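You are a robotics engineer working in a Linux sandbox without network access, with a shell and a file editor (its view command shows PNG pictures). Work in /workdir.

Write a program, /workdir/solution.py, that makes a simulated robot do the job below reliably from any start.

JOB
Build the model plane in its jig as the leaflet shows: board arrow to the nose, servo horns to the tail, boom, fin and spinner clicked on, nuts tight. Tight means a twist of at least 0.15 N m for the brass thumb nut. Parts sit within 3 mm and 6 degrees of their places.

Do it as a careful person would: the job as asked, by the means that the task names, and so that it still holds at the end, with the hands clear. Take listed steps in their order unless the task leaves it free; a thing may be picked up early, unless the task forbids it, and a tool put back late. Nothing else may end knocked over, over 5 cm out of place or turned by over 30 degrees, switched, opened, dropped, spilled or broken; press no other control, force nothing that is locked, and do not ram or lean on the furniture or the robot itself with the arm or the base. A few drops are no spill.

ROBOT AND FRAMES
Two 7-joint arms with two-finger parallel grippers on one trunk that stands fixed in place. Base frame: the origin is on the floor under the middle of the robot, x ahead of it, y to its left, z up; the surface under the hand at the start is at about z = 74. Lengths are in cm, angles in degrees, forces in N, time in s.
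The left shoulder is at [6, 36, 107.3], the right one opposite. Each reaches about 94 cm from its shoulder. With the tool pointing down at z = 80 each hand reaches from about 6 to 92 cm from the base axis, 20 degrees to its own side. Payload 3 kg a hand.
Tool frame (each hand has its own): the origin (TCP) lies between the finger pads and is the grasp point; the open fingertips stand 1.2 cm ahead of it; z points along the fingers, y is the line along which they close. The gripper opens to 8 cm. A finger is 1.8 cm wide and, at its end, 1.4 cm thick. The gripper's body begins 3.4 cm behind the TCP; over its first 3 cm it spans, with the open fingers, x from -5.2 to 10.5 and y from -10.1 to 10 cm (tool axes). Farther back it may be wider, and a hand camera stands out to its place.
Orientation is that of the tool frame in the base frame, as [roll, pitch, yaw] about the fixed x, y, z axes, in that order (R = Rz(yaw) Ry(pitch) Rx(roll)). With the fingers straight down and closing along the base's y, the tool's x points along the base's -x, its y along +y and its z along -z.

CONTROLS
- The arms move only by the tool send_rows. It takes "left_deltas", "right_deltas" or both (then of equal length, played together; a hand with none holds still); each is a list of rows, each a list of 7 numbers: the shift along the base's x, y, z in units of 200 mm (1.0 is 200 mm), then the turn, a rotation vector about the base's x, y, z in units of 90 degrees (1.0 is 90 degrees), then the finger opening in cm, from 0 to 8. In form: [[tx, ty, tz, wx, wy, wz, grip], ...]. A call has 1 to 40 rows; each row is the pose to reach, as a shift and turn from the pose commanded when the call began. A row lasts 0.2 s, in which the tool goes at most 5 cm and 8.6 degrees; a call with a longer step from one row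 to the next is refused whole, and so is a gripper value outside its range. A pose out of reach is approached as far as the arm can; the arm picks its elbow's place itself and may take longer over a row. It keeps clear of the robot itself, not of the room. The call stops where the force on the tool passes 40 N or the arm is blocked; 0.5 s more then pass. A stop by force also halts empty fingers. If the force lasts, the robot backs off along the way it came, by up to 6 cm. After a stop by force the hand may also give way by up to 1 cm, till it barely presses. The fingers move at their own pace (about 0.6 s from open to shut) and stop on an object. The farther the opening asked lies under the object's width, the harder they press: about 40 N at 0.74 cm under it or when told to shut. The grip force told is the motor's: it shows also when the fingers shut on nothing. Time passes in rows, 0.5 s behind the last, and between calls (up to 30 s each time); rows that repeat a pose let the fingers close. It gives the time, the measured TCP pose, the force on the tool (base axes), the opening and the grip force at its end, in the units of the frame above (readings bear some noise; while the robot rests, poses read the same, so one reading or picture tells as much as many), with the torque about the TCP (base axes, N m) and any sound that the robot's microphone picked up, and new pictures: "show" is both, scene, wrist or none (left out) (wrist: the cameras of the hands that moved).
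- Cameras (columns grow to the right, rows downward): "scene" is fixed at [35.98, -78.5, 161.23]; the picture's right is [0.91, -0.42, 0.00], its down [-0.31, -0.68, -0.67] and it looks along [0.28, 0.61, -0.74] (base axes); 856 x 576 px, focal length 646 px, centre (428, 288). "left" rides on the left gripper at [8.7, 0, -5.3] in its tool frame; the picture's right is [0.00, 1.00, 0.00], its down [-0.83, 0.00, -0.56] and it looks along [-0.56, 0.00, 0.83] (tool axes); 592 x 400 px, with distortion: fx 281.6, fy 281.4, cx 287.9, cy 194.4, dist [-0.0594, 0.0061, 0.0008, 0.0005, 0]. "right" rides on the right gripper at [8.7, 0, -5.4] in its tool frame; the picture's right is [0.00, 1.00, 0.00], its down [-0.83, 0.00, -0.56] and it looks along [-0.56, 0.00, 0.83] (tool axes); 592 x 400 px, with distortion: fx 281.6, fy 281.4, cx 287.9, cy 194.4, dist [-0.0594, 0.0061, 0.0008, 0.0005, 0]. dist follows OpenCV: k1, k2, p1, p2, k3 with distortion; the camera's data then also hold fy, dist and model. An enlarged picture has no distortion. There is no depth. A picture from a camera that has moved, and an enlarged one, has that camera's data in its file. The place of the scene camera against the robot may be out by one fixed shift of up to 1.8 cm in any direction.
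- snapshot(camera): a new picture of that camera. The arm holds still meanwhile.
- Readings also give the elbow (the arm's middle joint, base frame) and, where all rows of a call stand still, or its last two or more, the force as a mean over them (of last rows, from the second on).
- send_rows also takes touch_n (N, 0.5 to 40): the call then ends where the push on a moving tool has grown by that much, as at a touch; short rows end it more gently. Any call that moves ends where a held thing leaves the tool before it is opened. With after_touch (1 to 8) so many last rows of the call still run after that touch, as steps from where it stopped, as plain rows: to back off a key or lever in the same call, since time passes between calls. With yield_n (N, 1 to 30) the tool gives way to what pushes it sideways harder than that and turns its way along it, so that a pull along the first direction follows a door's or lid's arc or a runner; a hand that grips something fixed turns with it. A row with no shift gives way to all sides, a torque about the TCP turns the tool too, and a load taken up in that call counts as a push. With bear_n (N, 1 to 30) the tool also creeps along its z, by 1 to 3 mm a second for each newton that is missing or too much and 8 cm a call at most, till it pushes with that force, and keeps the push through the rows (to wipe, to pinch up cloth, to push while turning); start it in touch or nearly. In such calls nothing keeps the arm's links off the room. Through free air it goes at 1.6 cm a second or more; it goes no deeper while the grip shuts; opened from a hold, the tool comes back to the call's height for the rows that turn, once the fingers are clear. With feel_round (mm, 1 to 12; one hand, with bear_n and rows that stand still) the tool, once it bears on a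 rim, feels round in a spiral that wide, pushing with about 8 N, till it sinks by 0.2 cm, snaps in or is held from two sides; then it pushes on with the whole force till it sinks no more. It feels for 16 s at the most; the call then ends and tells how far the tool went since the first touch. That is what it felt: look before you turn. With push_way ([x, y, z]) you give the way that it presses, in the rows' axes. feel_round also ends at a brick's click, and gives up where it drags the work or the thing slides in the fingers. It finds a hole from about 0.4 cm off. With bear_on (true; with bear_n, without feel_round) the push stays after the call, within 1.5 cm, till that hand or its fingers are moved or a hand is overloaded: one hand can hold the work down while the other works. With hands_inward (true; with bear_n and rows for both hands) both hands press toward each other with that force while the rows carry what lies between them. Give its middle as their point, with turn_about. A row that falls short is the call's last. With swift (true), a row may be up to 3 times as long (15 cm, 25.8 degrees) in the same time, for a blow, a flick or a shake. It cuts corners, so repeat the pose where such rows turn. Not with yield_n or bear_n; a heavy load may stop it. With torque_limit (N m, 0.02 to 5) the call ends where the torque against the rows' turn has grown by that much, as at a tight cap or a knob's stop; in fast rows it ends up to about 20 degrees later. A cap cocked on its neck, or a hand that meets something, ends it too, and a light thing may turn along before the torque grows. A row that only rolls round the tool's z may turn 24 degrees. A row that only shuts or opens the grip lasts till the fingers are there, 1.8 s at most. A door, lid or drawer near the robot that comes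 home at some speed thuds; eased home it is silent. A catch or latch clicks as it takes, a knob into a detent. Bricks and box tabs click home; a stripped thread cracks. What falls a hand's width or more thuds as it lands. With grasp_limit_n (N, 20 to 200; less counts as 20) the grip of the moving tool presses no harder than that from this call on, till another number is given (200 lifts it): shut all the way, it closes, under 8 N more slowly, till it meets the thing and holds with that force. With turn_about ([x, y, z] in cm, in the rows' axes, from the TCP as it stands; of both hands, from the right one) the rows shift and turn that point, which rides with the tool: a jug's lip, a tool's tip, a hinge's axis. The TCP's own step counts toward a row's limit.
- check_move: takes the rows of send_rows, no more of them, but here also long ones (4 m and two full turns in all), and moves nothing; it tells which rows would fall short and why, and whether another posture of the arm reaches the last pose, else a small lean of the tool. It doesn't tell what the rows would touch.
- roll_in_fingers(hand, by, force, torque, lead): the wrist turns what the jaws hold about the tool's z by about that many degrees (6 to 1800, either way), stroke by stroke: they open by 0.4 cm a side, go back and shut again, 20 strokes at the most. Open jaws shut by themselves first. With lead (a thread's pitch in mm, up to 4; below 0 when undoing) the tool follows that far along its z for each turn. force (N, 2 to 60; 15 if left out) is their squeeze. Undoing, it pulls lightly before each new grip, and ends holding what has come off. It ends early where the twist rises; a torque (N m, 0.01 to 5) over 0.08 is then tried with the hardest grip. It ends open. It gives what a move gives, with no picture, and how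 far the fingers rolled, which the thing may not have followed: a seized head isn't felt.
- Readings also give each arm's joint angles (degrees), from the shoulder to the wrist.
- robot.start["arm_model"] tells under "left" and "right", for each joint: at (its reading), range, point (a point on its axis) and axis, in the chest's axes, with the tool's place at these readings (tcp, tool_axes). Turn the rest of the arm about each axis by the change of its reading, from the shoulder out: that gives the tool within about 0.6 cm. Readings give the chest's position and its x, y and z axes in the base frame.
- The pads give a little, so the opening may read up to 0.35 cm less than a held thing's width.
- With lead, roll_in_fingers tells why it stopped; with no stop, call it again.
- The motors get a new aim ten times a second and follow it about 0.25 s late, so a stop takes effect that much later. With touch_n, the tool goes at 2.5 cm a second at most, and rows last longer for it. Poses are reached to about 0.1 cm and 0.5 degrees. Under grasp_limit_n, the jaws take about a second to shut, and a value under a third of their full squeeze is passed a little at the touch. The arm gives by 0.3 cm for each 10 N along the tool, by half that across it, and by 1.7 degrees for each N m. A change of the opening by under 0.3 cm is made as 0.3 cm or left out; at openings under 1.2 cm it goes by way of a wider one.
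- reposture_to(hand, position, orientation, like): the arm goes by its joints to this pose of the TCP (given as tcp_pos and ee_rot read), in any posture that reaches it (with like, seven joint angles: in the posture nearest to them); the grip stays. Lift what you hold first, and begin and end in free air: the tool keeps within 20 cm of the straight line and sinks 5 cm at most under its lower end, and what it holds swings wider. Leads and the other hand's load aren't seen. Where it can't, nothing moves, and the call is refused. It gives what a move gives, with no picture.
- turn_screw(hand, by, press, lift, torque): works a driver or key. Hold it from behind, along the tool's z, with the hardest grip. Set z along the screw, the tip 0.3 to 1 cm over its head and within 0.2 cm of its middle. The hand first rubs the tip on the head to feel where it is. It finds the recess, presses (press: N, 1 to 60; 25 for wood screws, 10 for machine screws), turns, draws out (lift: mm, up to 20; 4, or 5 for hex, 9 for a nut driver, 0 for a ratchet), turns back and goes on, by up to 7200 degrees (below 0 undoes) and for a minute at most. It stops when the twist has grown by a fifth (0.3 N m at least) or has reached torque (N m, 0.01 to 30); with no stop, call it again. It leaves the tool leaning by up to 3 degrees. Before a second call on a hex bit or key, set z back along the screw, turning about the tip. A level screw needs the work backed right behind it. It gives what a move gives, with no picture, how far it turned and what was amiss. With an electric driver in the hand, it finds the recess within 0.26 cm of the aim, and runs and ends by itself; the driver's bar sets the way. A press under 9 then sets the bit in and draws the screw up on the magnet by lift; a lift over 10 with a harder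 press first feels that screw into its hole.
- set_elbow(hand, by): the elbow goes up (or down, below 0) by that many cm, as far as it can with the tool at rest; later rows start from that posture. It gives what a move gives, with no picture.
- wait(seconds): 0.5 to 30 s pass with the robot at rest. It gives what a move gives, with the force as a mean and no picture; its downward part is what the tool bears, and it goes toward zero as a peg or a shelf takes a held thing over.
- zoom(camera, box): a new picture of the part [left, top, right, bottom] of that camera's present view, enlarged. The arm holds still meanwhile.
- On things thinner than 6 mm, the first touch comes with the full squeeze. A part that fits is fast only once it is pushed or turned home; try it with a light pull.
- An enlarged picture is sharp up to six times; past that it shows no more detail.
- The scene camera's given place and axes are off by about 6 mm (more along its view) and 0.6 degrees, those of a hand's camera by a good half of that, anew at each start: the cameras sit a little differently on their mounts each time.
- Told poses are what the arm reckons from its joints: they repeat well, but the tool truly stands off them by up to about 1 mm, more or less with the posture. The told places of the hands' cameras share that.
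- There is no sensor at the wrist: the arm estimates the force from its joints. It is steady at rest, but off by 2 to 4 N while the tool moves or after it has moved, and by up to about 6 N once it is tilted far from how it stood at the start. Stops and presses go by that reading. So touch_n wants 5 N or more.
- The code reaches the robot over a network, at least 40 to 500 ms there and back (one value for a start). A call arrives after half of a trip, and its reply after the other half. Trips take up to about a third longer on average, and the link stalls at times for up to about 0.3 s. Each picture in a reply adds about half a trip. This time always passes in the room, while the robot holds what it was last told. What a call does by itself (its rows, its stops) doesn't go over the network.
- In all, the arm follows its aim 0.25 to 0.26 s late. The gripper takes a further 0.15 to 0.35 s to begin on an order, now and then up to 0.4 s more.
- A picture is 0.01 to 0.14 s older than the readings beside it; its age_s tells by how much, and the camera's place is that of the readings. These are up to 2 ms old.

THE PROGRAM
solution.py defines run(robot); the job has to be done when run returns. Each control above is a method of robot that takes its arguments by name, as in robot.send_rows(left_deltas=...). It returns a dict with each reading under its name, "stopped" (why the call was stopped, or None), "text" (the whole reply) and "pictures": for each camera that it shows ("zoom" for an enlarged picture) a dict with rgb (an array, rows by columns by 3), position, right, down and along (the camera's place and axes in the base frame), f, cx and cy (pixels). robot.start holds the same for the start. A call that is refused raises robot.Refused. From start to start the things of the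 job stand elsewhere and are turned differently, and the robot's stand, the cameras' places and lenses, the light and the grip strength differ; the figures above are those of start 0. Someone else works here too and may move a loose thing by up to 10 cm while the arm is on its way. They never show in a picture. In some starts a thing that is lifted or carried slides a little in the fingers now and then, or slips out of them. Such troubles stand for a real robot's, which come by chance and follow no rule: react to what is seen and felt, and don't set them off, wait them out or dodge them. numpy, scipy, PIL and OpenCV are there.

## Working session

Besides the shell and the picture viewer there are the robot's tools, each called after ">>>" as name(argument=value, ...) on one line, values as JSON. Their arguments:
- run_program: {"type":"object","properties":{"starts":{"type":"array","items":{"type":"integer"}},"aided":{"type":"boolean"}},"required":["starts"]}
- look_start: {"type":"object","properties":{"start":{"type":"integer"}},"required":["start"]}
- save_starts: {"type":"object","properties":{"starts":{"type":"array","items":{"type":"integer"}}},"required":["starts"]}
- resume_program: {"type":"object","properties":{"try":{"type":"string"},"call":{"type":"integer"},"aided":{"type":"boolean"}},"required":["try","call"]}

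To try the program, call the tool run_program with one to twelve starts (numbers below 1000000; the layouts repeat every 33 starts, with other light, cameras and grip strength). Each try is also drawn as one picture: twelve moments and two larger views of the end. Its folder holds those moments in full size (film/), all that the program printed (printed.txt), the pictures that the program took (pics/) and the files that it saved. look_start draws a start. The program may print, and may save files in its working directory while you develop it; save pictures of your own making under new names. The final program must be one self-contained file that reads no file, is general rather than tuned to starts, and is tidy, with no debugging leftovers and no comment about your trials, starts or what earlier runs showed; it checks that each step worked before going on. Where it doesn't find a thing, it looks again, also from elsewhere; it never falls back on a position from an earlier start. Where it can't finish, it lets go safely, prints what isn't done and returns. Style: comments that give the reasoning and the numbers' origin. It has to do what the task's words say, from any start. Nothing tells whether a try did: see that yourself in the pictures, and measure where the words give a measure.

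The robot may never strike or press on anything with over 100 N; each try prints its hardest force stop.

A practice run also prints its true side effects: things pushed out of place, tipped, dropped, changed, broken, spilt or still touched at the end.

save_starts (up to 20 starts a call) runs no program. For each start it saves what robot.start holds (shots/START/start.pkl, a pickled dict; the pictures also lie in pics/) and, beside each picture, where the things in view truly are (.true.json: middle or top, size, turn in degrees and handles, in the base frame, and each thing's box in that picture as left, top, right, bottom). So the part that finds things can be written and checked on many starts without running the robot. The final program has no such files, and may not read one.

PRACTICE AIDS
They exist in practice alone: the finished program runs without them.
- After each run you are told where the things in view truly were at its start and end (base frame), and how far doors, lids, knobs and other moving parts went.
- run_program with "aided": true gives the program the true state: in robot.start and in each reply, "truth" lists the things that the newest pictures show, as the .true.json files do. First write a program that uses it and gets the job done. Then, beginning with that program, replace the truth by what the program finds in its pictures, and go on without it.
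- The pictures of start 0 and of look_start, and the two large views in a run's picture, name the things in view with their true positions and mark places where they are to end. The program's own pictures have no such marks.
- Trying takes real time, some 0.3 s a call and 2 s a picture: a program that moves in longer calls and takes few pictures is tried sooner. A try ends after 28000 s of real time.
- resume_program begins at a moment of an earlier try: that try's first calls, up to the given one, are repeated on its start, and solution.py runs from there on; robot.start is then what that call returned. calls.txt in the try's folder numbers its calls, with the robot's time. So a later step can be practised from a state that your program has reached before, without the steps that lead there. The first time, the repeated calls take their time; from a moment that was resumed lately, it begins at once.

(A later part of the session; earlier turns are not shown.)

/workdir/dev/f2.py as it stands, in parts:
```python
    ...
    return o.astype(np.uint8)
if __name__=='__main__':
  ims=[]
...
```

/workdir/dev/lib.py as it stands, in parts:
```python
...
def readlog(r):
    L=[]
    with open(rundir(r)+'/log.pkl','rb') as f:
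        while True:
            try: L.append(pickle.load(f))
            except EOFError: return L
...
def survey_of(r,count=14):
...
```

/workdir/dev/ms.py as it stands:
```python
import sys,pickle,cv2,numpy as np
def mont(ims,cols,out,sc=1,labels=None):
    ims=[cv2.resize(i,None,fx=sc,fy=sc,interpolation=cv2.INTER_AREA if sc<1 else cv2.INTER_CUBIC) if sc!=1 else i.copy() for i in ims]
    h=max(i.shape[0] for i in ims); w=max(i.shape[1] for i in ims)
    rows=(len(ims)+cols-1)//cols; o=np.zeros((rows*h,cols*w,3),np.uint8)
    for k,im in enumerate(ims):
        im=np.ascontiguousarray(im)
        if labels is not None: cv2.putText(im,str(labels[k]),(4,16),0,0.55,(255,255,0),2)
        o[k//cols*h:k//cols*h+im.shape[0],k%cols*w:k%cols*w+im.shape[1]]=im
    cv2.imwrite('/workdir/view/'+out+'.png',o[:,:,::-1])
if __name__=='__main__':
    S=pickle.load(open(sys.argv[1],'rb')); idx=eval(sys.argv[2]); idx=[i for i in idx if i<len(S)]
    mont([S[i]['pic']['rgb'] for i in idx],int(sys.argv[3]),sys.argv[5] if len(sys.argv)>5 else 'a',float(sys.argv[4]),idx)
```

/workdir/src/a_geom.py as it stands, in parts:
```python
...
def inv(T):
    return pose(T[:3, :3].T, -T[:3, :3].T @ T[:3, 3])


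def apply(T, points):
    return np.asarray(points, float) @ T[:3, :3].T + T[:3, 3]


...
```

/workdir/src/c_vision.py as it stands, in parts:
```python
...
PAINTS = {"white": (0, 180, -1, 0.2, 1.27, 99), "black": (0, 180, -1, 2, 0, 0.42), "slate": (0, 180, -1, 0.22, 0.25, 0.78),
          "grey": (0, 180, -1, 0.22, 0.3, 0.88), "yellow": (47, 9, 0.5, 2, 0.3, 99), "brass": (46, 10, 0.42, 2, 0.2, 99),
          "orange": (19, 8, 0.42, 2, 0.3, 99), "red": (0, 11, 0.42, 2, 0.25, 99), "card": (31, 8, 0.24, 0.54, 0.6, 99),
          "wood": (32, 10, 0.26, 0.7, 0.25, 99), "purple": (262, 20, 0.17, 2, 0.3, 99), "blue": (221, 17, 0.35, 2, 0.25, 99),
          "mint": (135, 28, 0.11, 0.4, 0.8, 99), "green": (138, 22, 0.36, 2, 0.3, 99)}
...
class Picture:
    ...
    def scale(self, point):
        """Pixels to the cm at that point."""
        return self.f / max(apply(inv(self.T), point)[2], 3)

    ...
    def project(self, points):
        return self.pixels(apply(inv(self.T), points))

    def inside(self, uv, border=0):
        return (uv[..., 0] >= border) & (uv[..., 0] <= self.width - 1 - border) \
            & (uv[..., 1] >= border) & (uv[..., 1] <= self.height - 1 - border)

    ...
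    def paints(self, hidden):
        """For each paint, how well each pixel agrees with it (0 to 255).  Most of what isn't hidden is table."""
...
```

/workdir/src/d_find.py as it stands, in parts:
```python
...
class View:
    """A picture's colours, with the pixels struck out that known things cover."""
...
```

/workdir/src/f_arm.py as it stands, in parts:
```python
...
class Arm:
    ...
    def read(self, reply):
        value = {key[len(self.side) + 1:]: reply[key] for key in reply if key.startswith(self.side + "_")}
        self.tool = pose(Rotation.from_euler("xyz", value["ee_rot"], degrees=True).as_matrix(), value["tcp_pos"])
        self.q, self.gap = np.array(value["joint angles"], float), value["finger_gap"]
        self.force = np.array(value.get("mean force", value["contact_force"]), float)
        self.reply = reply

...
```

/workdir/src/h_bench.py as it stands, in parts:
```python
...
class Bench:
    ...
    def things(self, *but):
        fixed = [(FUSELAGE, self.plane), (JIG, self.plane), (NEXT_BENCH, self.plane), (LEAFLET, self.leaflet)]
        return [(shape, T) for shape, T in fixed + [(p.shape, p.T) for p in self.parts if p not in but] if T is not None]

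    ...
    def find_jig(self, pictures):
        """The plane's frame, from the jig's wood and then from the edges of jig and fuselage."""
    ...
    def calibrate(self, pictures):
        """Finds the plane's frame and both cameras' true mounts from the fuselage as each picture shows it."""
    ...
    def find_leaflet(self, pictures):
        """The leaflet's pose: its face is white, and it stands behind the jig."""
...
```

>>> run_program(starts=[35,37,38,39,40,41,42,43,77,45])

```text
start 35: the program ran to its end; ended at 184 s after 105 calls; force stops 0; side effects: none; picture: runs/031_start35/film.png
truly, at the start (base frame, cm): yellow battery middle [63.2, 36.3, 75.1], turned 150.0 degrees; purple receiver middle [86.1, 31.1, 74.9], turned -164.0 degrees; tail servo middle [52.7, 13.7, 75.8], turned -65.0 degrees; tail servo middle [52.6, 52.1, 75.8], turned 159.0 degrees; blue spacer middle [37.1, 7.6, 74.6], turned -17.0 degrees; blue spacer middle [49.4, 19.8, 74.6], turned 113.0 degrees; blue spacer middle [83.9, 20.2, 74.6], turned 163.0 degrees; blue spacer middle [64.9, 29.3, 74.6], turned 132.0 degrees; controller board middle [63.9, -26.7, 74.5], turned 167.0 degrees; cardboard tailplane middle [69.6, 8.0, 74.6], turned 3.0 degrees; green-tipped wing middle [57.4, -46.6, 75.5], turned -109.0 degrees; red-tipped wing middle [77.4, -22.1, 75.5], turned -3.0 degrees; wing bridge middle [76.0, 17.6, 74.4], turned 1.0 degrees; red motor middle [51.6, -17.5, 76.7], turned -39.0 degrees; small propeller middle [79.1, 36.8, 74.5], turned -101.0 degrees; tail boom middle [83.0, 1.0, 75.0], turned 95.0 degrees
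truly, at the end (base frame, cm): yellow battery middle [63.2, 36.3, 75.1], turned 150.0 degrees; purple receiver middle [86.1, 31.1, 74.9], turned -164.0 degrees; tail servo middle [52.7, 13.7, 75.8], turned -65.0 degrees; tail servo middle [52.6, 52.1, 75.8], turned 159.0 degrees; blue spacer middle [37.1, 7.6, 74.6], turned -17.0 degrees; blue spacer middle [49.4, 19.8, 74.6], turned 113.0 degrees; blue spacer middle [83.9, 20.2, 74.6], turned 163.0 degrees; blue spacer middle [64.9, 29.3, 74.6], turned 132.0 degrees; controller board middle [63.9, -26.7, 74.5], turned 167.0 degrees; cardboard tailplane middle [69.6, 8.0, 74.6], turned 3.0 degrees; green-tipped wing middle [57.4, -46.6, 75.5], turned -109.0 degrees; red-tipped wing middle [77.4, -22.1, 75.5], turned -3.0 degrees; wing bridge middle [76.0, 17.6, 74.4], turned 1.0 degrees; red motor middle [51.6, -17.5, 76.7], turned -39.0 degrees; small propeller middle [79.1, 36.8, 74.5], turned -101.0 degrees; tail boom middle [83.0, 1.0, 75.0], turned 95.0 degrees
missing ['tailplane']
105 calls, sim 184 s, real 182 s

start 37: the program ran to its end; ended at 57 s after 30 calls; force stops 0; side effects: none; picture: runs/031_start37/film.png
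truly, at the start (base frame, cm): yellow battery middle [69.5, 43.3, 75.1], turned -130.0 degrees; purple receiver middle [79.1, 12.3, 74.9], turned -3.0 degrees; tail servo middle [47.9, 44.2, 75.8], turned -128.0 degrees; tail servo middle [50.4, 24.7, 75.8], turned 175.0 degrees; blue spacer middle [55.3, 49.2, 74.6], turned -165.0 degrees; blue spacer middle [41.7, -1.7, 74.6], turned 50.0 degrees; blue spacer middle [78.3, 2.8, 74.6], turned -76.0 degrees; controller board middle [71.7, -45.5, 74.5], turned -74.0 degrees; cardboard tailplane middle [92.0, 39.3, 74.6], turned -3.0 degrees; green-tipped wing middle [45.8, -31.7, 75.5], turned 52.0 degrees; red-tipped wing middle [65.8, -27.8, 75.5], turned 84.0 degrees; wing bridge middle [78.1, 25.8, 74.4], turned -23.0 degrees; red motor middle [42.4, -9.7, 76.7], turned 122.0 degrees; small propeller middle [56.8, 34.7, 74.5], turned -110.0 degrees; tail boom middle [71.0, 22.9, 75.9], turned -94.0 degrees; cardboard fin middle [79.0, -13.7, 74.6], turned -52.0 degrees
truly, at the end (base frame, cm): yellow battery middle [69.5, 43.3, 75.1], turned -130.0 degrees; purple receiver middle [79.1, 12.3, 74.9], turned -3.0 degrees; tail servo middle [47.9, 44.2, 75.8], turned -128.0 degrees; tail servo middle [50.4, 24.7, 75.8], turned 175.0 degrees; blue spacer middle [71.4, 6.8, 74.6], turned 73.0 degrees; blue spacer middle [55.3, 49.2, 74.6], turned -165.0 degrees; blue spacer middle [41.7, -1.7, 74.6], turned 50.0 degrees; blue spacer middle [78.3, 2.8, 74.6], turned -76.0 degrees; controller board middle [71.7, -45.5, 74.5], turned -74.0 degrees; cardboard tailplane middle [92.0, 39.3, 74.6], turned -3.0 degrees; green-tipped wing middle [45.8, -31.7, 75.5], turned 52.0 degrees; red-tipped wing middle [65.8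, -27.8, 75.5], turned 84.0 degrees; wing bridge middle [78.1, 25.8, 74.4], turned -23.0 degrees; red motor middle [42.4, -9.7, 76.7], turned 122.0 degrees; small propeller middle [56.8, 34.7, 74.5], turned -110.0 degrees; tail boom middle [71.0, 22.9, 75.9], turned -94.0 degrees
missing []
30 calls, sim 56 s, real 65 s

start 38: the program ran to its end; ended at 54 s after 34 calls; force stops 0; side effects: none; picture: runs/031_start38/film.png
truly, at the start (base frame, cm): yellow battery middle [48.4, 21.5, 75.1], turned -3.0 degrees; purple receiver middle [51.0, 47.9, 74.9], turned -169.0 degrees; tail servo middle [64.4, 33.9, 75.8], turned -175.0 degrees; tail servo middle [48.4, 29.3, 75.8], turned 122.0 degrees; blue spacer middle [65.5, 40.8, 74.6], turned 103.0 degrees; blue spacer middle [47.9, -8.8, 74.6], turned -28.0 degrees; blue spacer middle [59.2, 36.7, 74.6], turned -22.0 degrees; blue spacer middle [78.9, 13.9, 74.6], turned -146.0 degrees; controller board middle [65.8, -32.4, 74.5], turned 19.0 degrees; cardboard tailplane middle [59.3, 23.5, 74.6], turned 8.0 degrees; green-tipped wing middle [48.3, -18.6, 75.5], turned -115.0 degrees; red-tipped wing middle [78.1, -24.8, 75.5], turned 175.0 degrees; wing bridge middle [92.1, 35.1, 74.4], turned 37.0 degrees; red motor middle [84.5, -10.9, 76.7], turned -61.0 degrees; small propeller middle [79.6, 5.2, 74.5], turned -155.0 degrees; tail boom middle [77.5, 25.3, 75.0], turned -43.0 degrees
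truly, at the end (base frame, cm): yellow battery middle [48.4, 21.5, 75.1], turned -3.0 degrees; purple receiver middle [51.0, 47.9, 74.9], turned -169.0 degrees; tail servo middle [64.4, 33.9, 75.8], turned -175.0 degrees; tail servo middle [48.4, 29.3, 75.8], turned 122.0 degrees; blue spacer middle [65.5, 40.8, 74.6], turned 103.0 degrees; blue spacer middle [47.9, -8.8, 74.6], turned -28.0 degrees; blue spacer middle [59.2, 36.7, 74.6], turned -22.0 degrees; blue spacer middle [78.9, 13.9, 74.6], turned -146.0 degrees; controller board middle [65.8, -32.4, 74.5], turned 19.0 degrees; cardboard tailplane middle [59.3, 23.5, 74.6], turned 8.0 degrees; green-tipped wing middle [48.3, -18.6, 75.5], turned -115.0 degrees; red-tipped wing middle [78.1, -24.8, 75.5], turned 175.0 degrees; wing bridge middle [92.1, 35.1, 74.4], turned 37.0 degrees; red motor middle [84.5, -10.9, 76.7], turned -61.0 degrees; small propeller middle [79.6, 5.2, 74.5], turned -155.0 degrees; tail boom middle [77.5, 25.3, 75.0], turned -43.0 degrees
missing []
34 calls, sim 54 s, real 61 s

start 39: the program ran to its end; ended at 48 s after 30 calls; force stops 0; side effects: none; picture: runs/031_start39/film.png
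truly, at the start (base frame, cm): yellow battery middle [69.9, 36.7, 75.1], turned -68.0 degrees; purple receiver middle [68.9, 45.6, 74.9], turned -104.0 degrees; tail servo middle [32.1, 35.6, 75.8], turned 120.0 degrees; tail servo middle [62.7, 47.3, 75.8], turned -137.0 degrees; blue spacer middle [82.5, 9.9, 74.6], turned -148.0 degrees; blue spacer middle [48.8, 44.5, 74.6], turned 14.0 degrees; blue spacer middle [49.6, 48.9, 74.6], turned 140.0 degrees; blue spacer middle [39.6, 22.8, 74.6], turned 45.0 degrees; controller board middle [73.0, -26.1, 74.5], turned 41.0 degrees; cardboard tailplane middle [55.4, 44.4, 74.6], turned -2.0 degrees; green-tipped wing middle [33.1, -30.1, 75.5], turned -46.0 degrees; red-tipped wing middle [75.0, -13.1, 75.5], turned -109.0 degrees; wing bridge middle [74.6, 9.5, 74.4], turned -140.0 degrees; red motor middle [59.8, -19.8, 76.7], turned -170.0 degrees; small propeller middle [92.7, 40.6, 74.5], turned -104.0 degrees; tail boom middle [77.1, 27.1, 75.0], turned -88.0 degrees
truly, at the end (base frame, cm): yellow battery middle [69.9, 36.7, 75.1], turned -68.0 degrees; purple receiver middle [68.9, 45.6, 74.9], turned -104.0 degrees; tail servo middle [62.7, 47.3, 75.8], turned -137.0 degrees; blue spacer middle [82.5, 9.9, 74.6], turned -148.0 degrees; blue spacer middle [48.8, 44.5, 74.6], turned 14.0 degrees; blue spacer middle [49.6, 48.9, 74.6], turned 140.0 degrees; controller board middle [73.0, -26.1, 74.5], turned 41.0 degrees; cardboard tailplane middle [55.4, 44.4, 74.6], turned -2.0 degrees; green-tipped wing middle [33.1, -30.1, 75.5], turned -46.0 degrees; red-tipped wing middle [75.0, -13.1, 75.5], turned -109.0 degrees; wing bridge middle [74.6, 9.5, 74.4], turned -140.0 degrees; red motor middle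 [59.8, -19.8, 76.7], turned -170.0 degrees; small propeller middle [92.7, 40.6, 74.5], turned -104.0 degrees; tail boom middle [77.1, 27.1, 75.0], turned -88.0 degrees; cardboard fin middle [53.6, -37.4, 74.6], turned -107.0 degrees; brass thumb nut middle [45.6, -15.4, 74.6], turned 143.0 degrees
missing []
30 calls, sim 47 s, real 63 s

start 40: the program ran to its end; ended at 47 s after 30 calls; force stops 0; side effects: none; picture: runs/031_start40/film.png
truly, at the start (base frame, cm): yellow battery middle [61.6, 40.5, 75.1], turned -74.0 degrees; purple receiver middle [40.7, 22.6, 74.9], turned -87.0 degrees; tail servo middle [53.2, 19.2, 75.8], turned 159.0 degrees; tail servo middle [48.8, 41.5, 75.8], turned -9.0 degrees; blue spacer middle [51.3, 27.5, 74.6], turned -134.0 degrees; blue spacer middle [68.3, 29.4, 74.6], turned 30.0 degrees; blue spacer middle [46.5, 35.6, 74.6], turned 55.0 degrees; blue spacer middle [73.1, 9.6, 74.6], turned 146.0 degrees; controller board middle [39.1, -22.4, 74.5], turned -144.0 degrees; cardboard tailplane middle [77.3, 51.8, 74.6], turned 130.0 degrees; green-tipped wing middle [54.9, -25.5, 75.5], turned -96.0 degrees; red-tipped wing middle [46.4, -42.0, 75.5], turned -178.0 degrees; wing bridge middle [72.9, 28.6, 74.4], turned -1.0 degrees; red motor middle [47.2, -9.1, 76.7], turned 159.0 degrees; small propeller middle [80.0, 24.2, 74.5], turned -115.0 degrees; tail boom middle [75.1, -12.5, 75.0], turned 71.0 degrees
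truly, at the end (base frame, cm): yellow battery middle [61.6, 40.5, 75.1], turned -74.0 degrees; purple receiver middle [40.7, 22.6, 74.9], turned -87.0 degrees; tail servo middle [53.2, 19.2, 75.8], turned 159.0 degrees; tail servo middle [48.8, 41.5, 75.8], turned -9.0 degrees; blue spacer middle [51.3, 27.5, 74.6], turned -134.0 degrees; blue spacer middle [68.3, 29.4, 74.6], turned 30.0 degrees; blue spacer middle [46.5, 35.6, 74.6], turned 55.0 degrees; blue spacer middle [73.1, 9.6, 74.6], turned 146.0 degrees; controller board middle [39.1, -22.4, 74.5], turned -144.0 degrees; cardboard tailplane middle [77.3, 51.8, 74.6], turned 130.0 degrees; green-tipped wing middle [54.9, -25.5, 75.5], turned -96.0 degrees; red-tipped wing middle [46.4, -42.0, 75.5], turned -178.0 degrees; wing bridge middle [72.9, 28.6, 74.4], turned -1.0 degrees; red motor middle [47.2, -9.1, 76.7], turned 159.0 degrees; small propeller middle [80.0, 24.2, 74.5], turned -115.0 degrees; tail boom middle [75.1, -12.5, 75.0], turned 71.0 degrees
missing []
30 calls, sim 47 s, real 65 s

start 41: the program ran to its end; ended at 40 s after 30 calls; force stops 0; side effects: none; picture: runs/031_start41/film.png
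truly, at the start (base frame, cm): yellow battery middle [77.0, 32.6, 75.1], turned 142.0 degrees; purple receiver middle [39.6, 13.1, 74.9], turned -54.0 degrees; tail servo middle [49.3, 48.8, 75.8], turned -153.0 degrees; tail servo middle [39.5, 20.1, 75.8], turned -18.0 degrees; blue spacer middle [54.5, 26.1, 74.6], turned 38.0 degrees; blue spacer middle [51.3, 55.9, 74.6], turned -96.0 degrees; blue spacer middle [37.1, 34.4, 74.6], turned 109.0 degrees; blue spacer middle [68.9, 30.3, 74.6], turned 50.0 degrees; controller board middle [50.2, -31.8, 74.5], turned -111.0 degrees; cardboard tailplane middle [64.1, 44.7, 74.6], turned -45.0 degrees; green-tipped wing middle [46.9, -11.7, 75.5], turned -116.0 degrees; red-tipped wing middle [63.2, -43.6, 75.5], turned -168.0 degrees; wing bridge middle [80.3, 2.1, 74.4], turned 18.0 degrees; red motor middle [69.3, -6.1, 76.7], turned -117.0 degrees; small propeller middle [82.2, 47.8, 74.5], turned 165.0 degrees; tail boom middle [70.7, 13.9, 75.0], turned -63.0 degrees
truly, at the end (base frame, cm): yellow battery middle [77.0, 32.6, 75.1], turned 142.0 degrees; purple receiver middle [39.6, 13.1, 74.9], turned -54.0 degrees; tail servo middle [49.3, 48.8, 75.8], turned -153.0 degrees; tail servo middle [39.5, 20.1, 75.8], turned -18.0 degrees; blue spacer middle [54.5, 26.1, 74.6], turned 38.0 degrees; blue spacer middle [51.3, 55.9, 74.6], turned -96.0 degrees; blue spacer middle [37.1, 34.4, 74.6], turned 109.0 degrees; blue spacer middle [68.9, 30.3, 74.6], turned 50.0 degrees; controller board middle [50.2, -31.8, 74.5], turned -111.0 degrees; cardboard tailplane middle [64.1, 44.7, 74.6], turned -45.0 degrees; green-tipped wing middle [46.9, -11.7, 75.5], turned -116.0 degrees; red-tipped wing middle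 [63.2, -43.6, 75.5], turned -168.0 degrees; wing bridge middle [80.3, 2.1, 74.4], turned 18.0 degrees; red motor middle [69.3, -6.1, 76.7], turned -117.0 degrees; small propeller middle [82.2, 47.8, 74.5], turned 165.0 degrees; tail boom middle [70.7, 13.9, 75.0], turned -63.0 degrees
missing []
30 calls, sim 40 s, real 60 s

start 42: the program ran to its end; ended at 44 s after 30 calls; force stops 0; side effects: none; picture: runs/031_start42/film.png
truly, at the start (base frame, cm): yellow battery middle [63.0, 29.5, 75.1], turned 153.0 degrees; purple receiver middle [78.9, 29.7, 74.9], turned -35.0 degrees; tail servo middle [59.2, 40.3, 75.8], turned -163.0 degrees; tail servo middle [82.2, 3.7, 75.8], turned -173.0 degrees; blue spacer middle [55.0, -0.9, 74.6], turned 81.0 degrees; blue spacer middle [68.3, 24.4, 74.6], turned 58.0 degrees; blue spacer middle [52.2, 17.9, 74.6], turned -42.0 degrees; blue spacer middle [86.5, -5.2, 74.6], turned -120.0 degrees; controller board middle [66.6, -40.8, 74.5], turned 84.0 degrees; cardboard tailplane middle [35.7, 17.4, 74.6], turned -70.0 degrees; green-tipped wing middle [56.1, -26.0, 75.5], turned 98.0 degrees; red-tipped wing middle [78.2, -25.0, 75.5], turned 145.0 degrees; wing bridge middle [74.8, 16.2, 74.4], turned 4.0 degrees; red motor middle [55.9, -14.6, 76.7], turned -77.0 degrees; small propeller middle [71.9, 41.8, 74.5], turned 35.0 degrees; tail boom middle [91.5, 28.1, 75.0], turned -97.0 degrees
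truly, at the end (base frame, cm): yellow battery middle [63.0, 29.5, 75.1], turned 153.0 degrees; purple receiver middle [78.9, 29.7, 74.9], turned -35.0 degrees; tail servo middle [59.2, 40.3, 75.8], turned -163.0 degrees; tail servo middle [82.2, 3.7, 75.8], turned -173.0 degrees; blue spacer middle [55.0, -0.9, 74.6], turned 81.0 degrees; blue spacer middle [68.3, 24.4, 74.6], turned 58.0 degrees; blue spacer middle [52.2, 17.9, 74.6], turned -42.0 degrees; blue spacer middle [86.5, -5.2, 74.6], turned -120.0 degrees; controller board middle [66.6, -40.8, 74.5], turned 84.0 degrees; green-tipped wing middle [56.1, -26.0, 75.5], turned 98.0 degrees; red-tipped wing middle [78.2, -25.0, 75.5], turned 145.0 degrees; wing bridge middle [74.8, 16.2, 74.4], turned 4.0 degrees; red motor middle [55.9, -14.6, 76.7], turned -77.0 degrees; small propeller middle [71.9, 41.8, 74.5], turned 35.0 degrees; tail boom middle [91.5, 28.1, 75.0], turned -97.0 degrees; cardboard fin middle [56.7, -43.8, 74.6], turned -11.0 degrees
missing []
30 calls, sim 43 s, real 62 s

start 43: the program ran to its end; ended at 104 s after 45 calls; force stops 1, the hardest at 51 N; side effects: pl hull is still touched; picture: runs/031_start43/film.png
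truly, at the start (base frame, cm): yellow battery middle [53.4, 15.1, 75.1], turned 100.0 degrees; purple receiver middle [65.8, 48.4, 74.9], turned -114.0 degrees; tail servo middle [59.7, 41.9, 75.8], turned 88.0 degrees; tail servo middle [66.9, 22.2, 75.8], turned 139.0 degrees; blue spacer middle [55.6, 9.5, 74.6], turned -102.0 degrees; blue spacer middle [39.9, 4.8, 74.6], turned -90.0 degrees; blue spacer middle [56.9, 35.2, 74.6], turned 141.0 degrees; blue spacer middle [56.6, -16.4, 74.6], turned 47.0 degrees; controller board middle [61.3, -23.3, 74.5], turned -173.0 degrees; cardboard tailplane middle [74.0, 58.7, 74.6], turned -115.0 degrees; green-tipped wing middle [33.7, -6.5, 75.5], turned -153.0 degrees; red-tipped wing middle [75.7, -26.5, 75.5], turned -142.0 degrees; wing bridge middle [73.2, 19.7, 74.4], turned -170.0 degrees; red motor middle [51.3, -14.4, 76.7], turned -30.0 degrees; small propeller middle [79.0, 40.1, 74.5], turned 24.0 degrees; tail boom middle [39.9, 27.8, 75.0], turned 101.0 degrees
truly, at the end (base frame, cm): yellow battery middle [53.4, 15.1, 75.1], turned 100.0 degrees; purple receiver middle [65.8, 48.4, 74.9], turned -114.0 degrees; blue spacer middle [55.6, 9.5, 74.6], turned -102.0 degrees; blue spacer middle [39.9, 4.8, 74.6], turned -90.0 degrees; blue spacer middle [56.6, -16.4, 74.6], turned 47.0 degrees; controller board middle [61.3, -23.3, 74.5], turned -173.0 degrees; cardboard tailplane middle [74.0, 58.7, 74.6], turned -115.0 degrees; green-tipped wing middle [33.7, -6.5, 75.5], turned -153.0 degrees; red-tipped wing middle [75.7, -26.5, 75.5], turned -142.0 degrees; wing bridge middle [73.2, 19.7, 74.4], turned -170.0 degrees; red motor middle [51.3, -14.4, 76.7], turned -30.0 degrees; small propeller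 middle [79.0, 40.1, 74.5], turned 24.0 degrees; cardboard fin middle [58.3, -33.8, 74.6], turned -77.0 degrees; brass thumb nut middle [51.3, 26.2, 74.6], turned -144.0 degrees; plane hull middle [62.0, 2.2, 83.4], turned -90.0 degrees; model plane leaflet middle [97.0, 3.7, 87.3], turned -91.0 degrees
Traceback (most recent call last):
  File "solution.py", line 1409, in look_from
    self.travel(arm, T, q)
    ~~~~~~~~~~~^^^^^^^^^^^
  File "solution.py", line 1377, in travel
    arm.go(T)
    ~~~~~~^^^
  File "solution.py", line 1132, in go
    raise Trouble(self.reply["stopped"])
<run_path>.Trouble: stopped in row 5 (left hand): the force on the tool passed its limit at 51 N (the readings are from after the stop); the commanded pose is now the measured one
45 calls, sim 104 s, real 91 s

start 77: the program ran to its end; ended at 44 s after 30 calls; force stops 0; side effects: none; picture: runs/031_start77/film.png
truly, at the start (base frame, cm): yellow battery middle [63.7, 32.2, 75.1], turned 72.0 degrees; purple receiver middle [53.1, 4.6, 74.9], turned 4.0 degrees; tail servo middle [46.9, 6.1, 75.8], turned 115.0 degrees; tail servo middle [43.9, 25.4, 75.8], turned -178.0 degrees; blue spacer middle [46.6, 13.7, 74.6], turned 103.0 degrees; blue spacer middle [80.8, 5.0, 74.6], turned 156.0 degrees; blue spacer middle [77.2, -0.1, 74.6], turned 4.0 degrees; blue spacer middle [45.5, -27.0, 74.6], turned -64.0 degrees; controller board middle [75.6, -18.3, 74.5], turned 45.0 degrees; cardboard tailplane middle [49.8, 46.7, 74.6], turned 111.0 degrees; green-tipped wing middle [45.6, -41.5, 75.5], turned -69.0 degrees; red-tipped wing middle [77.1, -36.9, 75.5], turned -16.0 degrees; wing bridge middle [91.0, 25.2, 74.4], turned 0.0 degrees; red motor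 middle [40.7, -2.7, 76.7], turned 160.0 degrees; small propeller middle [79.9, 18.2, 74.5], turned 98.0 degrees; tail boom middle [69.6, 18.7, 75.9], turned -87.0 degrees
truly, at the end (base frame, cm): yellow battery middle [63.7, 32.2, 75.1], turned 72.0 degrees; purple receiver middle [53.1, 4.6, 74.9], turned 4.0 degrees; tail servo middle [46.9, 6.1, 75.8], turned 115.0 degrees; tail servo middle [43.9, 25.4, 75.8], turned -178.0 degrees; blue spacer middle [46.6, 13.7, 74.6], turned 103.0 degrees; blue spacer middle [80.8, 5.0, 74.6], turned 156.0 degrees; blue spacer middle [77.2, -0.1, 74.6], turned 4.0 degrees; blue spacer middle [45.5, -27.0, 74.6], turned -64.0 degrees; controller board middle [75.6, -18.3, 74.5], turned 45.0 degrees; cardboard tailplane middle [49.8, 46.7, 74.6], turned 111.0 degrees; green-tipped wing middle [45.6, -41.5, 75.5], turned -69.0 degrees; red-tipped wing middle [77.1, -36.9, 75.5], turned -16.0 degrees; wing bridge middle [91.0, 25.2, 74.4], turned 0.0 degrees; red motor middle [40.7, -2.7, 76.7], turned 160.0 degrees; small propeller middle [79.9, 18.2, 74.5], turned 98.0 degrees; tail boom middle [69.6, 18.7, 75.9], turned -87.0 degrees
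missing []
30 calls, sim 44 s, real 59 s

start 45: the program ran to its end; ended at 54 s after 30 calls; force stops 0; side effects: none; picture: runs/031_start45/film.png
truly, at the start (base frame, cm): yellow battery middle [91.5, 29.6, 75.1], turned -59.0 degrees; purple receiver middle [77.6, 19.5, 74.9], turned 157.0 degrees; tail servo middle [54.2, 18.8, 75.8], turned 7.0 degrees; tail servo middle [77.3, 48.1, 75.8], turned -11.0 degrees; blue spacer middle [38.7, 42.6, 74.6], turned 3.0 degrees; blue spacer middle [52.1, 22.9, 74.6], turned -170.0 degrees; blue spacer middle [48.8, 20.2, 74.6], turned -11.0 degrees; blue spacer middle [54.3, 29.3, 74.6], turned -136.0 degrees; controller board middle [76.0, -14.7, 74.5], turned 9.0 degrees; cardboard tailplane middle [57.1, 52.2, 74.6], turned -174.0 degrees; green-tipped wing middle [42.0, -12.9, 75.5], turned -79.0 degrees; red-tipped wing middle [56.3, -29.0, 75.5], turned 118.0 degrees; wing bridge middle [81.2, 34.8, 74.4], turned -26.0 degrees; red motor middle [38.0, -0.7, 76.7], turned 70.0 degrees; small propeller middle [80.3, 65.6, 74.5], turned 83.0 degrees; tail boom middle [69.0, 23.2, 75.0], turned -101.0 degrees
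truly, at the end (base frame, cm): yellow battery middle [91.5, 29.6, 75.1], turned -59.0 degrees; purple receiver middle [77.6, 19.5, 74.9], turned 157.0 degrees; tail servo middle [54.2, 18.8, 75.8], turned 7.0 degrees; tail servo middle [77.3, 48.1, 75.8], turned -11.0 degrees; blue spacer middle [52.1, 22.9, 74.6], turned -170.0 degrees; blue spacer middle [48.8, 20.2, 74.6], turned -11.0 degrees; blue spacer middle [54.3, 29.3, 74.6], turned -136.0 degrees; controller board middle [76.0, -14.7, 74.5], turned 9.0 degrees; cardboard tailplane middle [57.1, 52.2, 74.6], turned -174.0 degrees; green-tipped wing middle [42.0, -12.9, 75.5], turned -79.0 degrees; red-tipped wing middle [56.3, -29.0, 75.5], turned 118.0 degrees; wing bridge middle [81.2, 34.8, 74.4], turned -26.0 degrees; red motor middle [38.0, -0.7, 76.7], turned 70.0 degrees; small propeller middle [80.3, 65.6, 74.5], turned 83.0 degrees; tail boom middle [69.0, 23.2, 75.0], turned -101.0 degrees; cardboard fin middle [71.3, 0.3, 74.6], turned 153.0 degrees
missing []
30 calls, sim 53 s, real 61 s
```

```bash
cd /workdir; ls runs | tail -11
```

```text
030_start34
031_start35
031_start37
031_start38
031_start39
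031_start40
031_start41
031_start42
031_start43
031_start45
031_start77
```

```bash
cd /workdir && cut -c1-200 runs/031_start43/log.txt; cat > dev/k3.py <<'E'
exec(open('/workdir/dev/lib.py').read())
L=[e for e in readlog('031_start43') if e[0]=='call']
for i,e in enumerate(L[-8:]):
    o=e[3]
    if 'left_tcp_pos' in o: print(len(L)-7+i,e[1],len(e[2].get('left_deltas',[])),o['left_tcp_pos'],o['left_ee_rot'],o['left_joint angles'],o['left_contact_force'],e[2].get('position'))
print(np.array(L[-1][2]['left_deltas']))
E
python dev/k3.py; grep -i "tailpl" runs/031_start35/log.txt | cut -c1-200
```

```text
30 cal 14 [ 62.13   1.52  74.05  -0.    -0.   -89.95] [array([ 0.73, -0.12, -0.81,  0.12,  0.04,  0.  ]), array([-0.19,  0.24, -0.38,  0.14, -0.22, -0.11])] rest [0.06 0.1  0.13]
30 leaflet 0.41547802090644836 0.8936376028563454 [-2.32 25.41  0.44  0.33  0.01 -1.15]
30 red-tipped wing    merit 1.20 0.79/0.85 [  70.58  -22.52   73.88   -0.05    0.07 -142.5 ]
30 green-tipped wing  merit 1.11 0.77/0.80 [  35.14  -12.9    73.97    0.04    0.07 -152.33]
30 fin                merit 0.54 0.80/0.58 0.75/0.58 [  73.15   58.38   74.82  -96.38    0.02 -116.91]
30 boom               merit 0.81 0.69/0.23 0.67/0.28 0.67/0.22 0.67/0.21 0.66/0.30 0.65/0.24 [70.88 27.15 75.25 89.98 -0.1  98.28]
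30 boom               merit 0.78 0.95/0.79 0.91/0.54 0.90/0.57 0.86/0.56 0.86/0.54 0.88/0.63 [ 36.81  34.29  75.01  90.02   0.1  101.02]
30 bridge             merit 2.72 0.93/0.85 [73.3  19.8  74.    0.01 -0.03  9.81]
30 battery            merit 1.33 0.91/0.90 [ 53.55  15.2   74.04   0.01   0.03 100.16]
30 propeller          merit 0.82 0.77/0.80 [  79.13   40.18   74.03   -0.      0.03 -155.44]
30 motor              merit 0.89 0.70/0.72 0.68/0.72 [ 51.51 -14.34  73.99   0.    -0.02 -30.85]
30 board              merit 0.83 0.67/0.80 [  61.42  -23.34   73.97   -0.04    0.03 -172.44]
30 receiver           merit 0.95 0.93/0.72 [65.82 48.44 73.97  0.   -0.04 65.44]
30 thumb nut          merit 2.08 0.94/0.79 [51.35 26.28 73.99  0.05  0.01  8.65]
30 thumb nut          merit 0.77 0.95/0.84 [ 32.72  30.18  74.07   0.01   0.02 -42.41]
30 spacer             merit 1.08 0.87/0.76 [ 39.98   4.86  73.89   0.01   0.02 -43.25]
30 spacer             merit 0.97 0.94/0.78 [55.76  9.53 73.95 -0.   -0.03 46.51]
30 spacer             merit 0.85 0.91/0.75 [57.01 35.33 73.99  0.01 -0.    4.87]
30 spacer             merit 0.80 0.89/0.72 [ 56.78 -16.39  73.86   0.     0.01 101.32]
30 servo              merit 0.59 0.74/0.58 0.64/0.32 [ 66.84  22.41  74.06  -0.05  -0.05 139.16]
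30 servo              merit 0.42 0.76/0.64 [59.75 42.28 74.04  0.   -0.05 87.99]
30 spinner            merit 0.76 0.74/0.93 0.67/0.53 0.73/0.53 0.66/0.54 [ 68.29   8.19  75.2  180.    82.56 126.92]
38 reposture_to 0 [52.78, -2.01, 94.07] [145.7, 19.2, 167.5] [49.9, 23.2, -1.3, 109.0, -42.7, 63.7, 67.2] [-1.1, 1.5, 1.0] [52.782801705832334, -2.0207106728967674, 94.04594536533244]
39 reposture_to 0 [57.96, 1.82, 94.03] [139.5, -14.3, 101.9] [40.6, 19.1, -0.4, 118.2, -63.2, 44.5, 4.7] [-1.2, 1.2, 1.9] [57.964309355504334, 1.825013676639669, 94.04594536533244]
40 reposture_to 0 [57.96, 1.81, 90.54] [139.4, -14.2, 102.1] [40.9, 23.0, -1.1, 117.5, -66.2, 42.8, 9.1] [-0.6, 2.2, 1.8] [57.964309355504334, 1.825013676639669, 90.496046693065]
41 send_rows 3 [57.96, 1.78, 86.02] [139.4, -14.2, 102.0] [41.4, 28.4, -2.0, 116.1, -70.0, 40.8, 14.2] [0.4, 2.1, 2.1] None
43 send_rows 3 [57.95, 1.82, 90.5] [139.5, -14.1, 102.0] [40.6, 23.0, -0.9, 117.6, -66.3, 42.7, 9.0] [-0.2, 1.0, 1.5] None
44 reposture_to 0 [58.21, 3.31, 92.14] [-143.5, -24.7, -17.1] [41.1, 23.7, 0.2, 113.1, -56.3, 54.9, -108.7] [0.8, 1.1, 2.6] [58.23918797286412, 3.322041249434734, 92.18037171619905]
45 send_rows 5 [58.43, 3.06, 88.33] [-146.6, -25.2, -15.9] [39.9, 27.3, 0.2, 113.1, -58.0, 49.9, -104.9] [1.5, 1.8, 1.7] None
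[[ 0.    0.   -0.07 -0.   -0.   -0.    8.  ]
 [ 0.    0.   -0.14 -0.   -0.    0.    8.  ]
 [ 0.    0.   -0.21 -0.   -0.    0.    8.  ]
 [ 0.    0.   -0.28 -0.   -0.    0.    8.  ]
 [ 0.    0.   -0.34 -0.   -0.    0.    8.  ]]
30 tailplane          merit 0.57 0.64/0.31 [  67.91    8.     73.96    0.01   -0.03 -175.03]
30 tailplane          merit 0.40 0.70/0.32 [ 66.7   -0.    73.98   0.02  -0.01 163.27]
68 tailplane          merit 0.48 0.72/0.15 [  65.23   14.44   75.21  179.96   -0.01 -148.73]
105 tailplane          merit 0.85 0.73/0.28 0.71/0.13 0.69/0.13 [  65.8    15.86   74.07   -0.     -0.04 -156.76]
```

View /workdir/runs/031_start43/film.png

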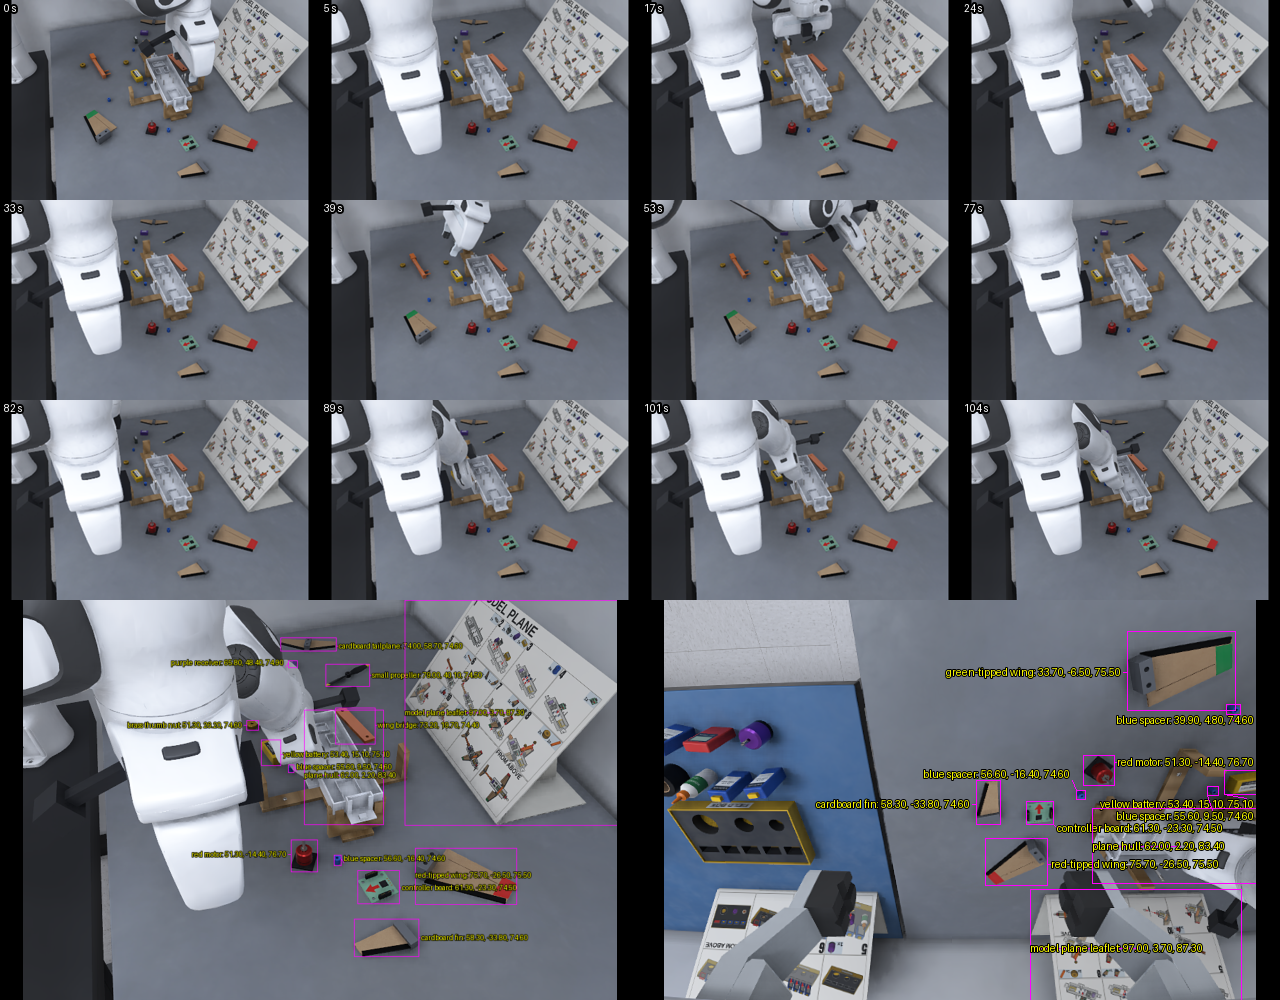

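```bash
cd /workdir && for d in runs/03[01]_*; do echo $d $(grep -m1 " cal" $d/log.txt | sed 's/array//g' | cut -c1-220); done; cat > dev/k4.py <<'E'
exec(open('/workdir/dev/lib.py').read())
def stock(r):
    b,first,P=survey_of(r); b.log=lambda *a:None; b.plane=b.find_jig(first); b.calibrate(P); b.leaflet=b.find_leaflet(P); return b,P
if __name__=='__main__':
  out=[]
  for r,at in (('031_start43',(74,58.7,74.3)),('031_start43',(58.3,-33.8,74.5)),('031_start35',(69.6,8,74.3))):
    b,P=stock(r); n=0
    for p in sorted(P,key=lambda p:-p.scale(np.array(at))):
        uv=p.project(np.array(at))
        if p.inside(uv,-30) and apply(inv(p.T),at)[2]>5 and n<4:
            v=View(p,b.things()); im=np.pad(p.rgb,((130,130),(130,130),(0,0))); m=np.pad(v.paints[list(PAINTS).index('card')]*~v.hidden,130)
            u,w=(uv+130).astype(int); c=im[w-90:w+90,u-90:u+90]; mm=m[w-90:w+90,u-90:u+90]
            out.append(np.hstack([c,np.dstack([mm]*3)])); n+=1
    out+=[np.zeros((180,360,3),np.uint8)]*(4-n)
  mont(out,4,'a',1.1)
E
python dev/k4.py
```

```text
runs/030_start34 30 cal 14 [ 61.93 1.36 74.06 0. 0. -90.07] [([ 0.17, 0.31, -0.44, 0.31, 0.1 , 0.1 ]), ([ 0.35, 0.01, -0.23, 0.01, 0.19, -0.06])] rest [0.05 0.09 0.08]
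runs/031_start35 30 cal 14 [ 62.13 -3.41 74.04 -0. -0. -89.95] [([ 0.08, 0.3 , -0.14, 0.15, 0.6 , 0.05]), ([0.03, 0.12, 0.24, 0.01, 0.07, 0.03])] rest [0.06 0.08 0.09]
runs/031_start37 30 cal 14 [ 61.97 1.67 74.05 0. 0. -89.96] [([ 0.02, -0.22, 0.12, 0.42, 0.12, -0.25]), ([ 0.04, -0.01, -0.24, 0.41, 0.12, -0.08])] rest [0.04 0.05 0.08]
runs/031_start38 34 cal 14 [ 67.09 -3.47 74.06 0. 0. -90.03] [([-0.18, 0.39, 1. , -0.17, -0.28, -0.01]), ([ 0.1 , -0.19, 0.62, 0.26, -0.24, -0.09])] rest [0.03 0.06 0.07]
runs/031_start39 30 cal 14 [ 61.86 1.51 74.04 -0. -0. -89.95] [([ 0.14, 0.05, -0.3 , -0.18, 0.47, 0.41]), ([ 0.05, 0.29, 0.04, -0.1 , -0.15, 0.05])] rest [0.04 0.06 0.08]
runs/031_start40 30 cal 14 [ 62.07 1.49 74.02 -0. -0. -90.04] [([ 0.07, 0.05, 0.33, 0.03, 0.07, -0.04]), ([-0.04, 0.02, -0.95, -0.04, -0.42, 0.15])] rest [0.05 0.06 0.05]
runs/031_start41 30 cal 14 [ 62.03 1.37 74.05 -0. -0. -90.03] [([-0.12, -0.12, -0.46, 0.43, 0.14, -0.24]), ([ 0.16, 0.27, -0.17, 0.08, 0.13, 0.17])] rest [0.05 0.12 0.11]
runs/031_start42 30 cal 14 [ 67.06 -8.44 73.98 -0. -0. -90.06] [([-0.11, -0.09, 0.41, 0.31, -0.1 , 0.12]), ([-0.27, 0.54, -0.45, 0.08, 0.05, -0.27])] rest [0.07 0.13 0.06]
runs/031_start43 30 cal 14 [ 62.13 1.52 74.05 -0. -0. -89.95] [([ 0.73, -0.12, -0.81, 0.12, 0.04, 0. ]), ([-0.19, 0.24, -0.38, 0.14, -0.22, -0.11])] rest [0.06 0.1 0.13]
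runs/031_start45 30 cal 14 [ 62.07 11.59 74.04 0. -0. -90.01] [([-0.07, -0.22, -0.6 , 0.05, -0.03, -0.25]), ([-0.46, 0.39, 0.01, 0.01, 0.2 , -0.06])] rest [0.04 0.06 0.07]
runs/031_start77 30 cal 14 [ 62.11 -8.52 74.05 0. -0. -90.06] [([ 0.14, -0.09, 0.65, 0.2 , 0.31, 0.3 ]), ([0.3 , 0.38, 0.02, 0.08, 0.37, 0.36])] rest [0.05 0.09 0.08]
```

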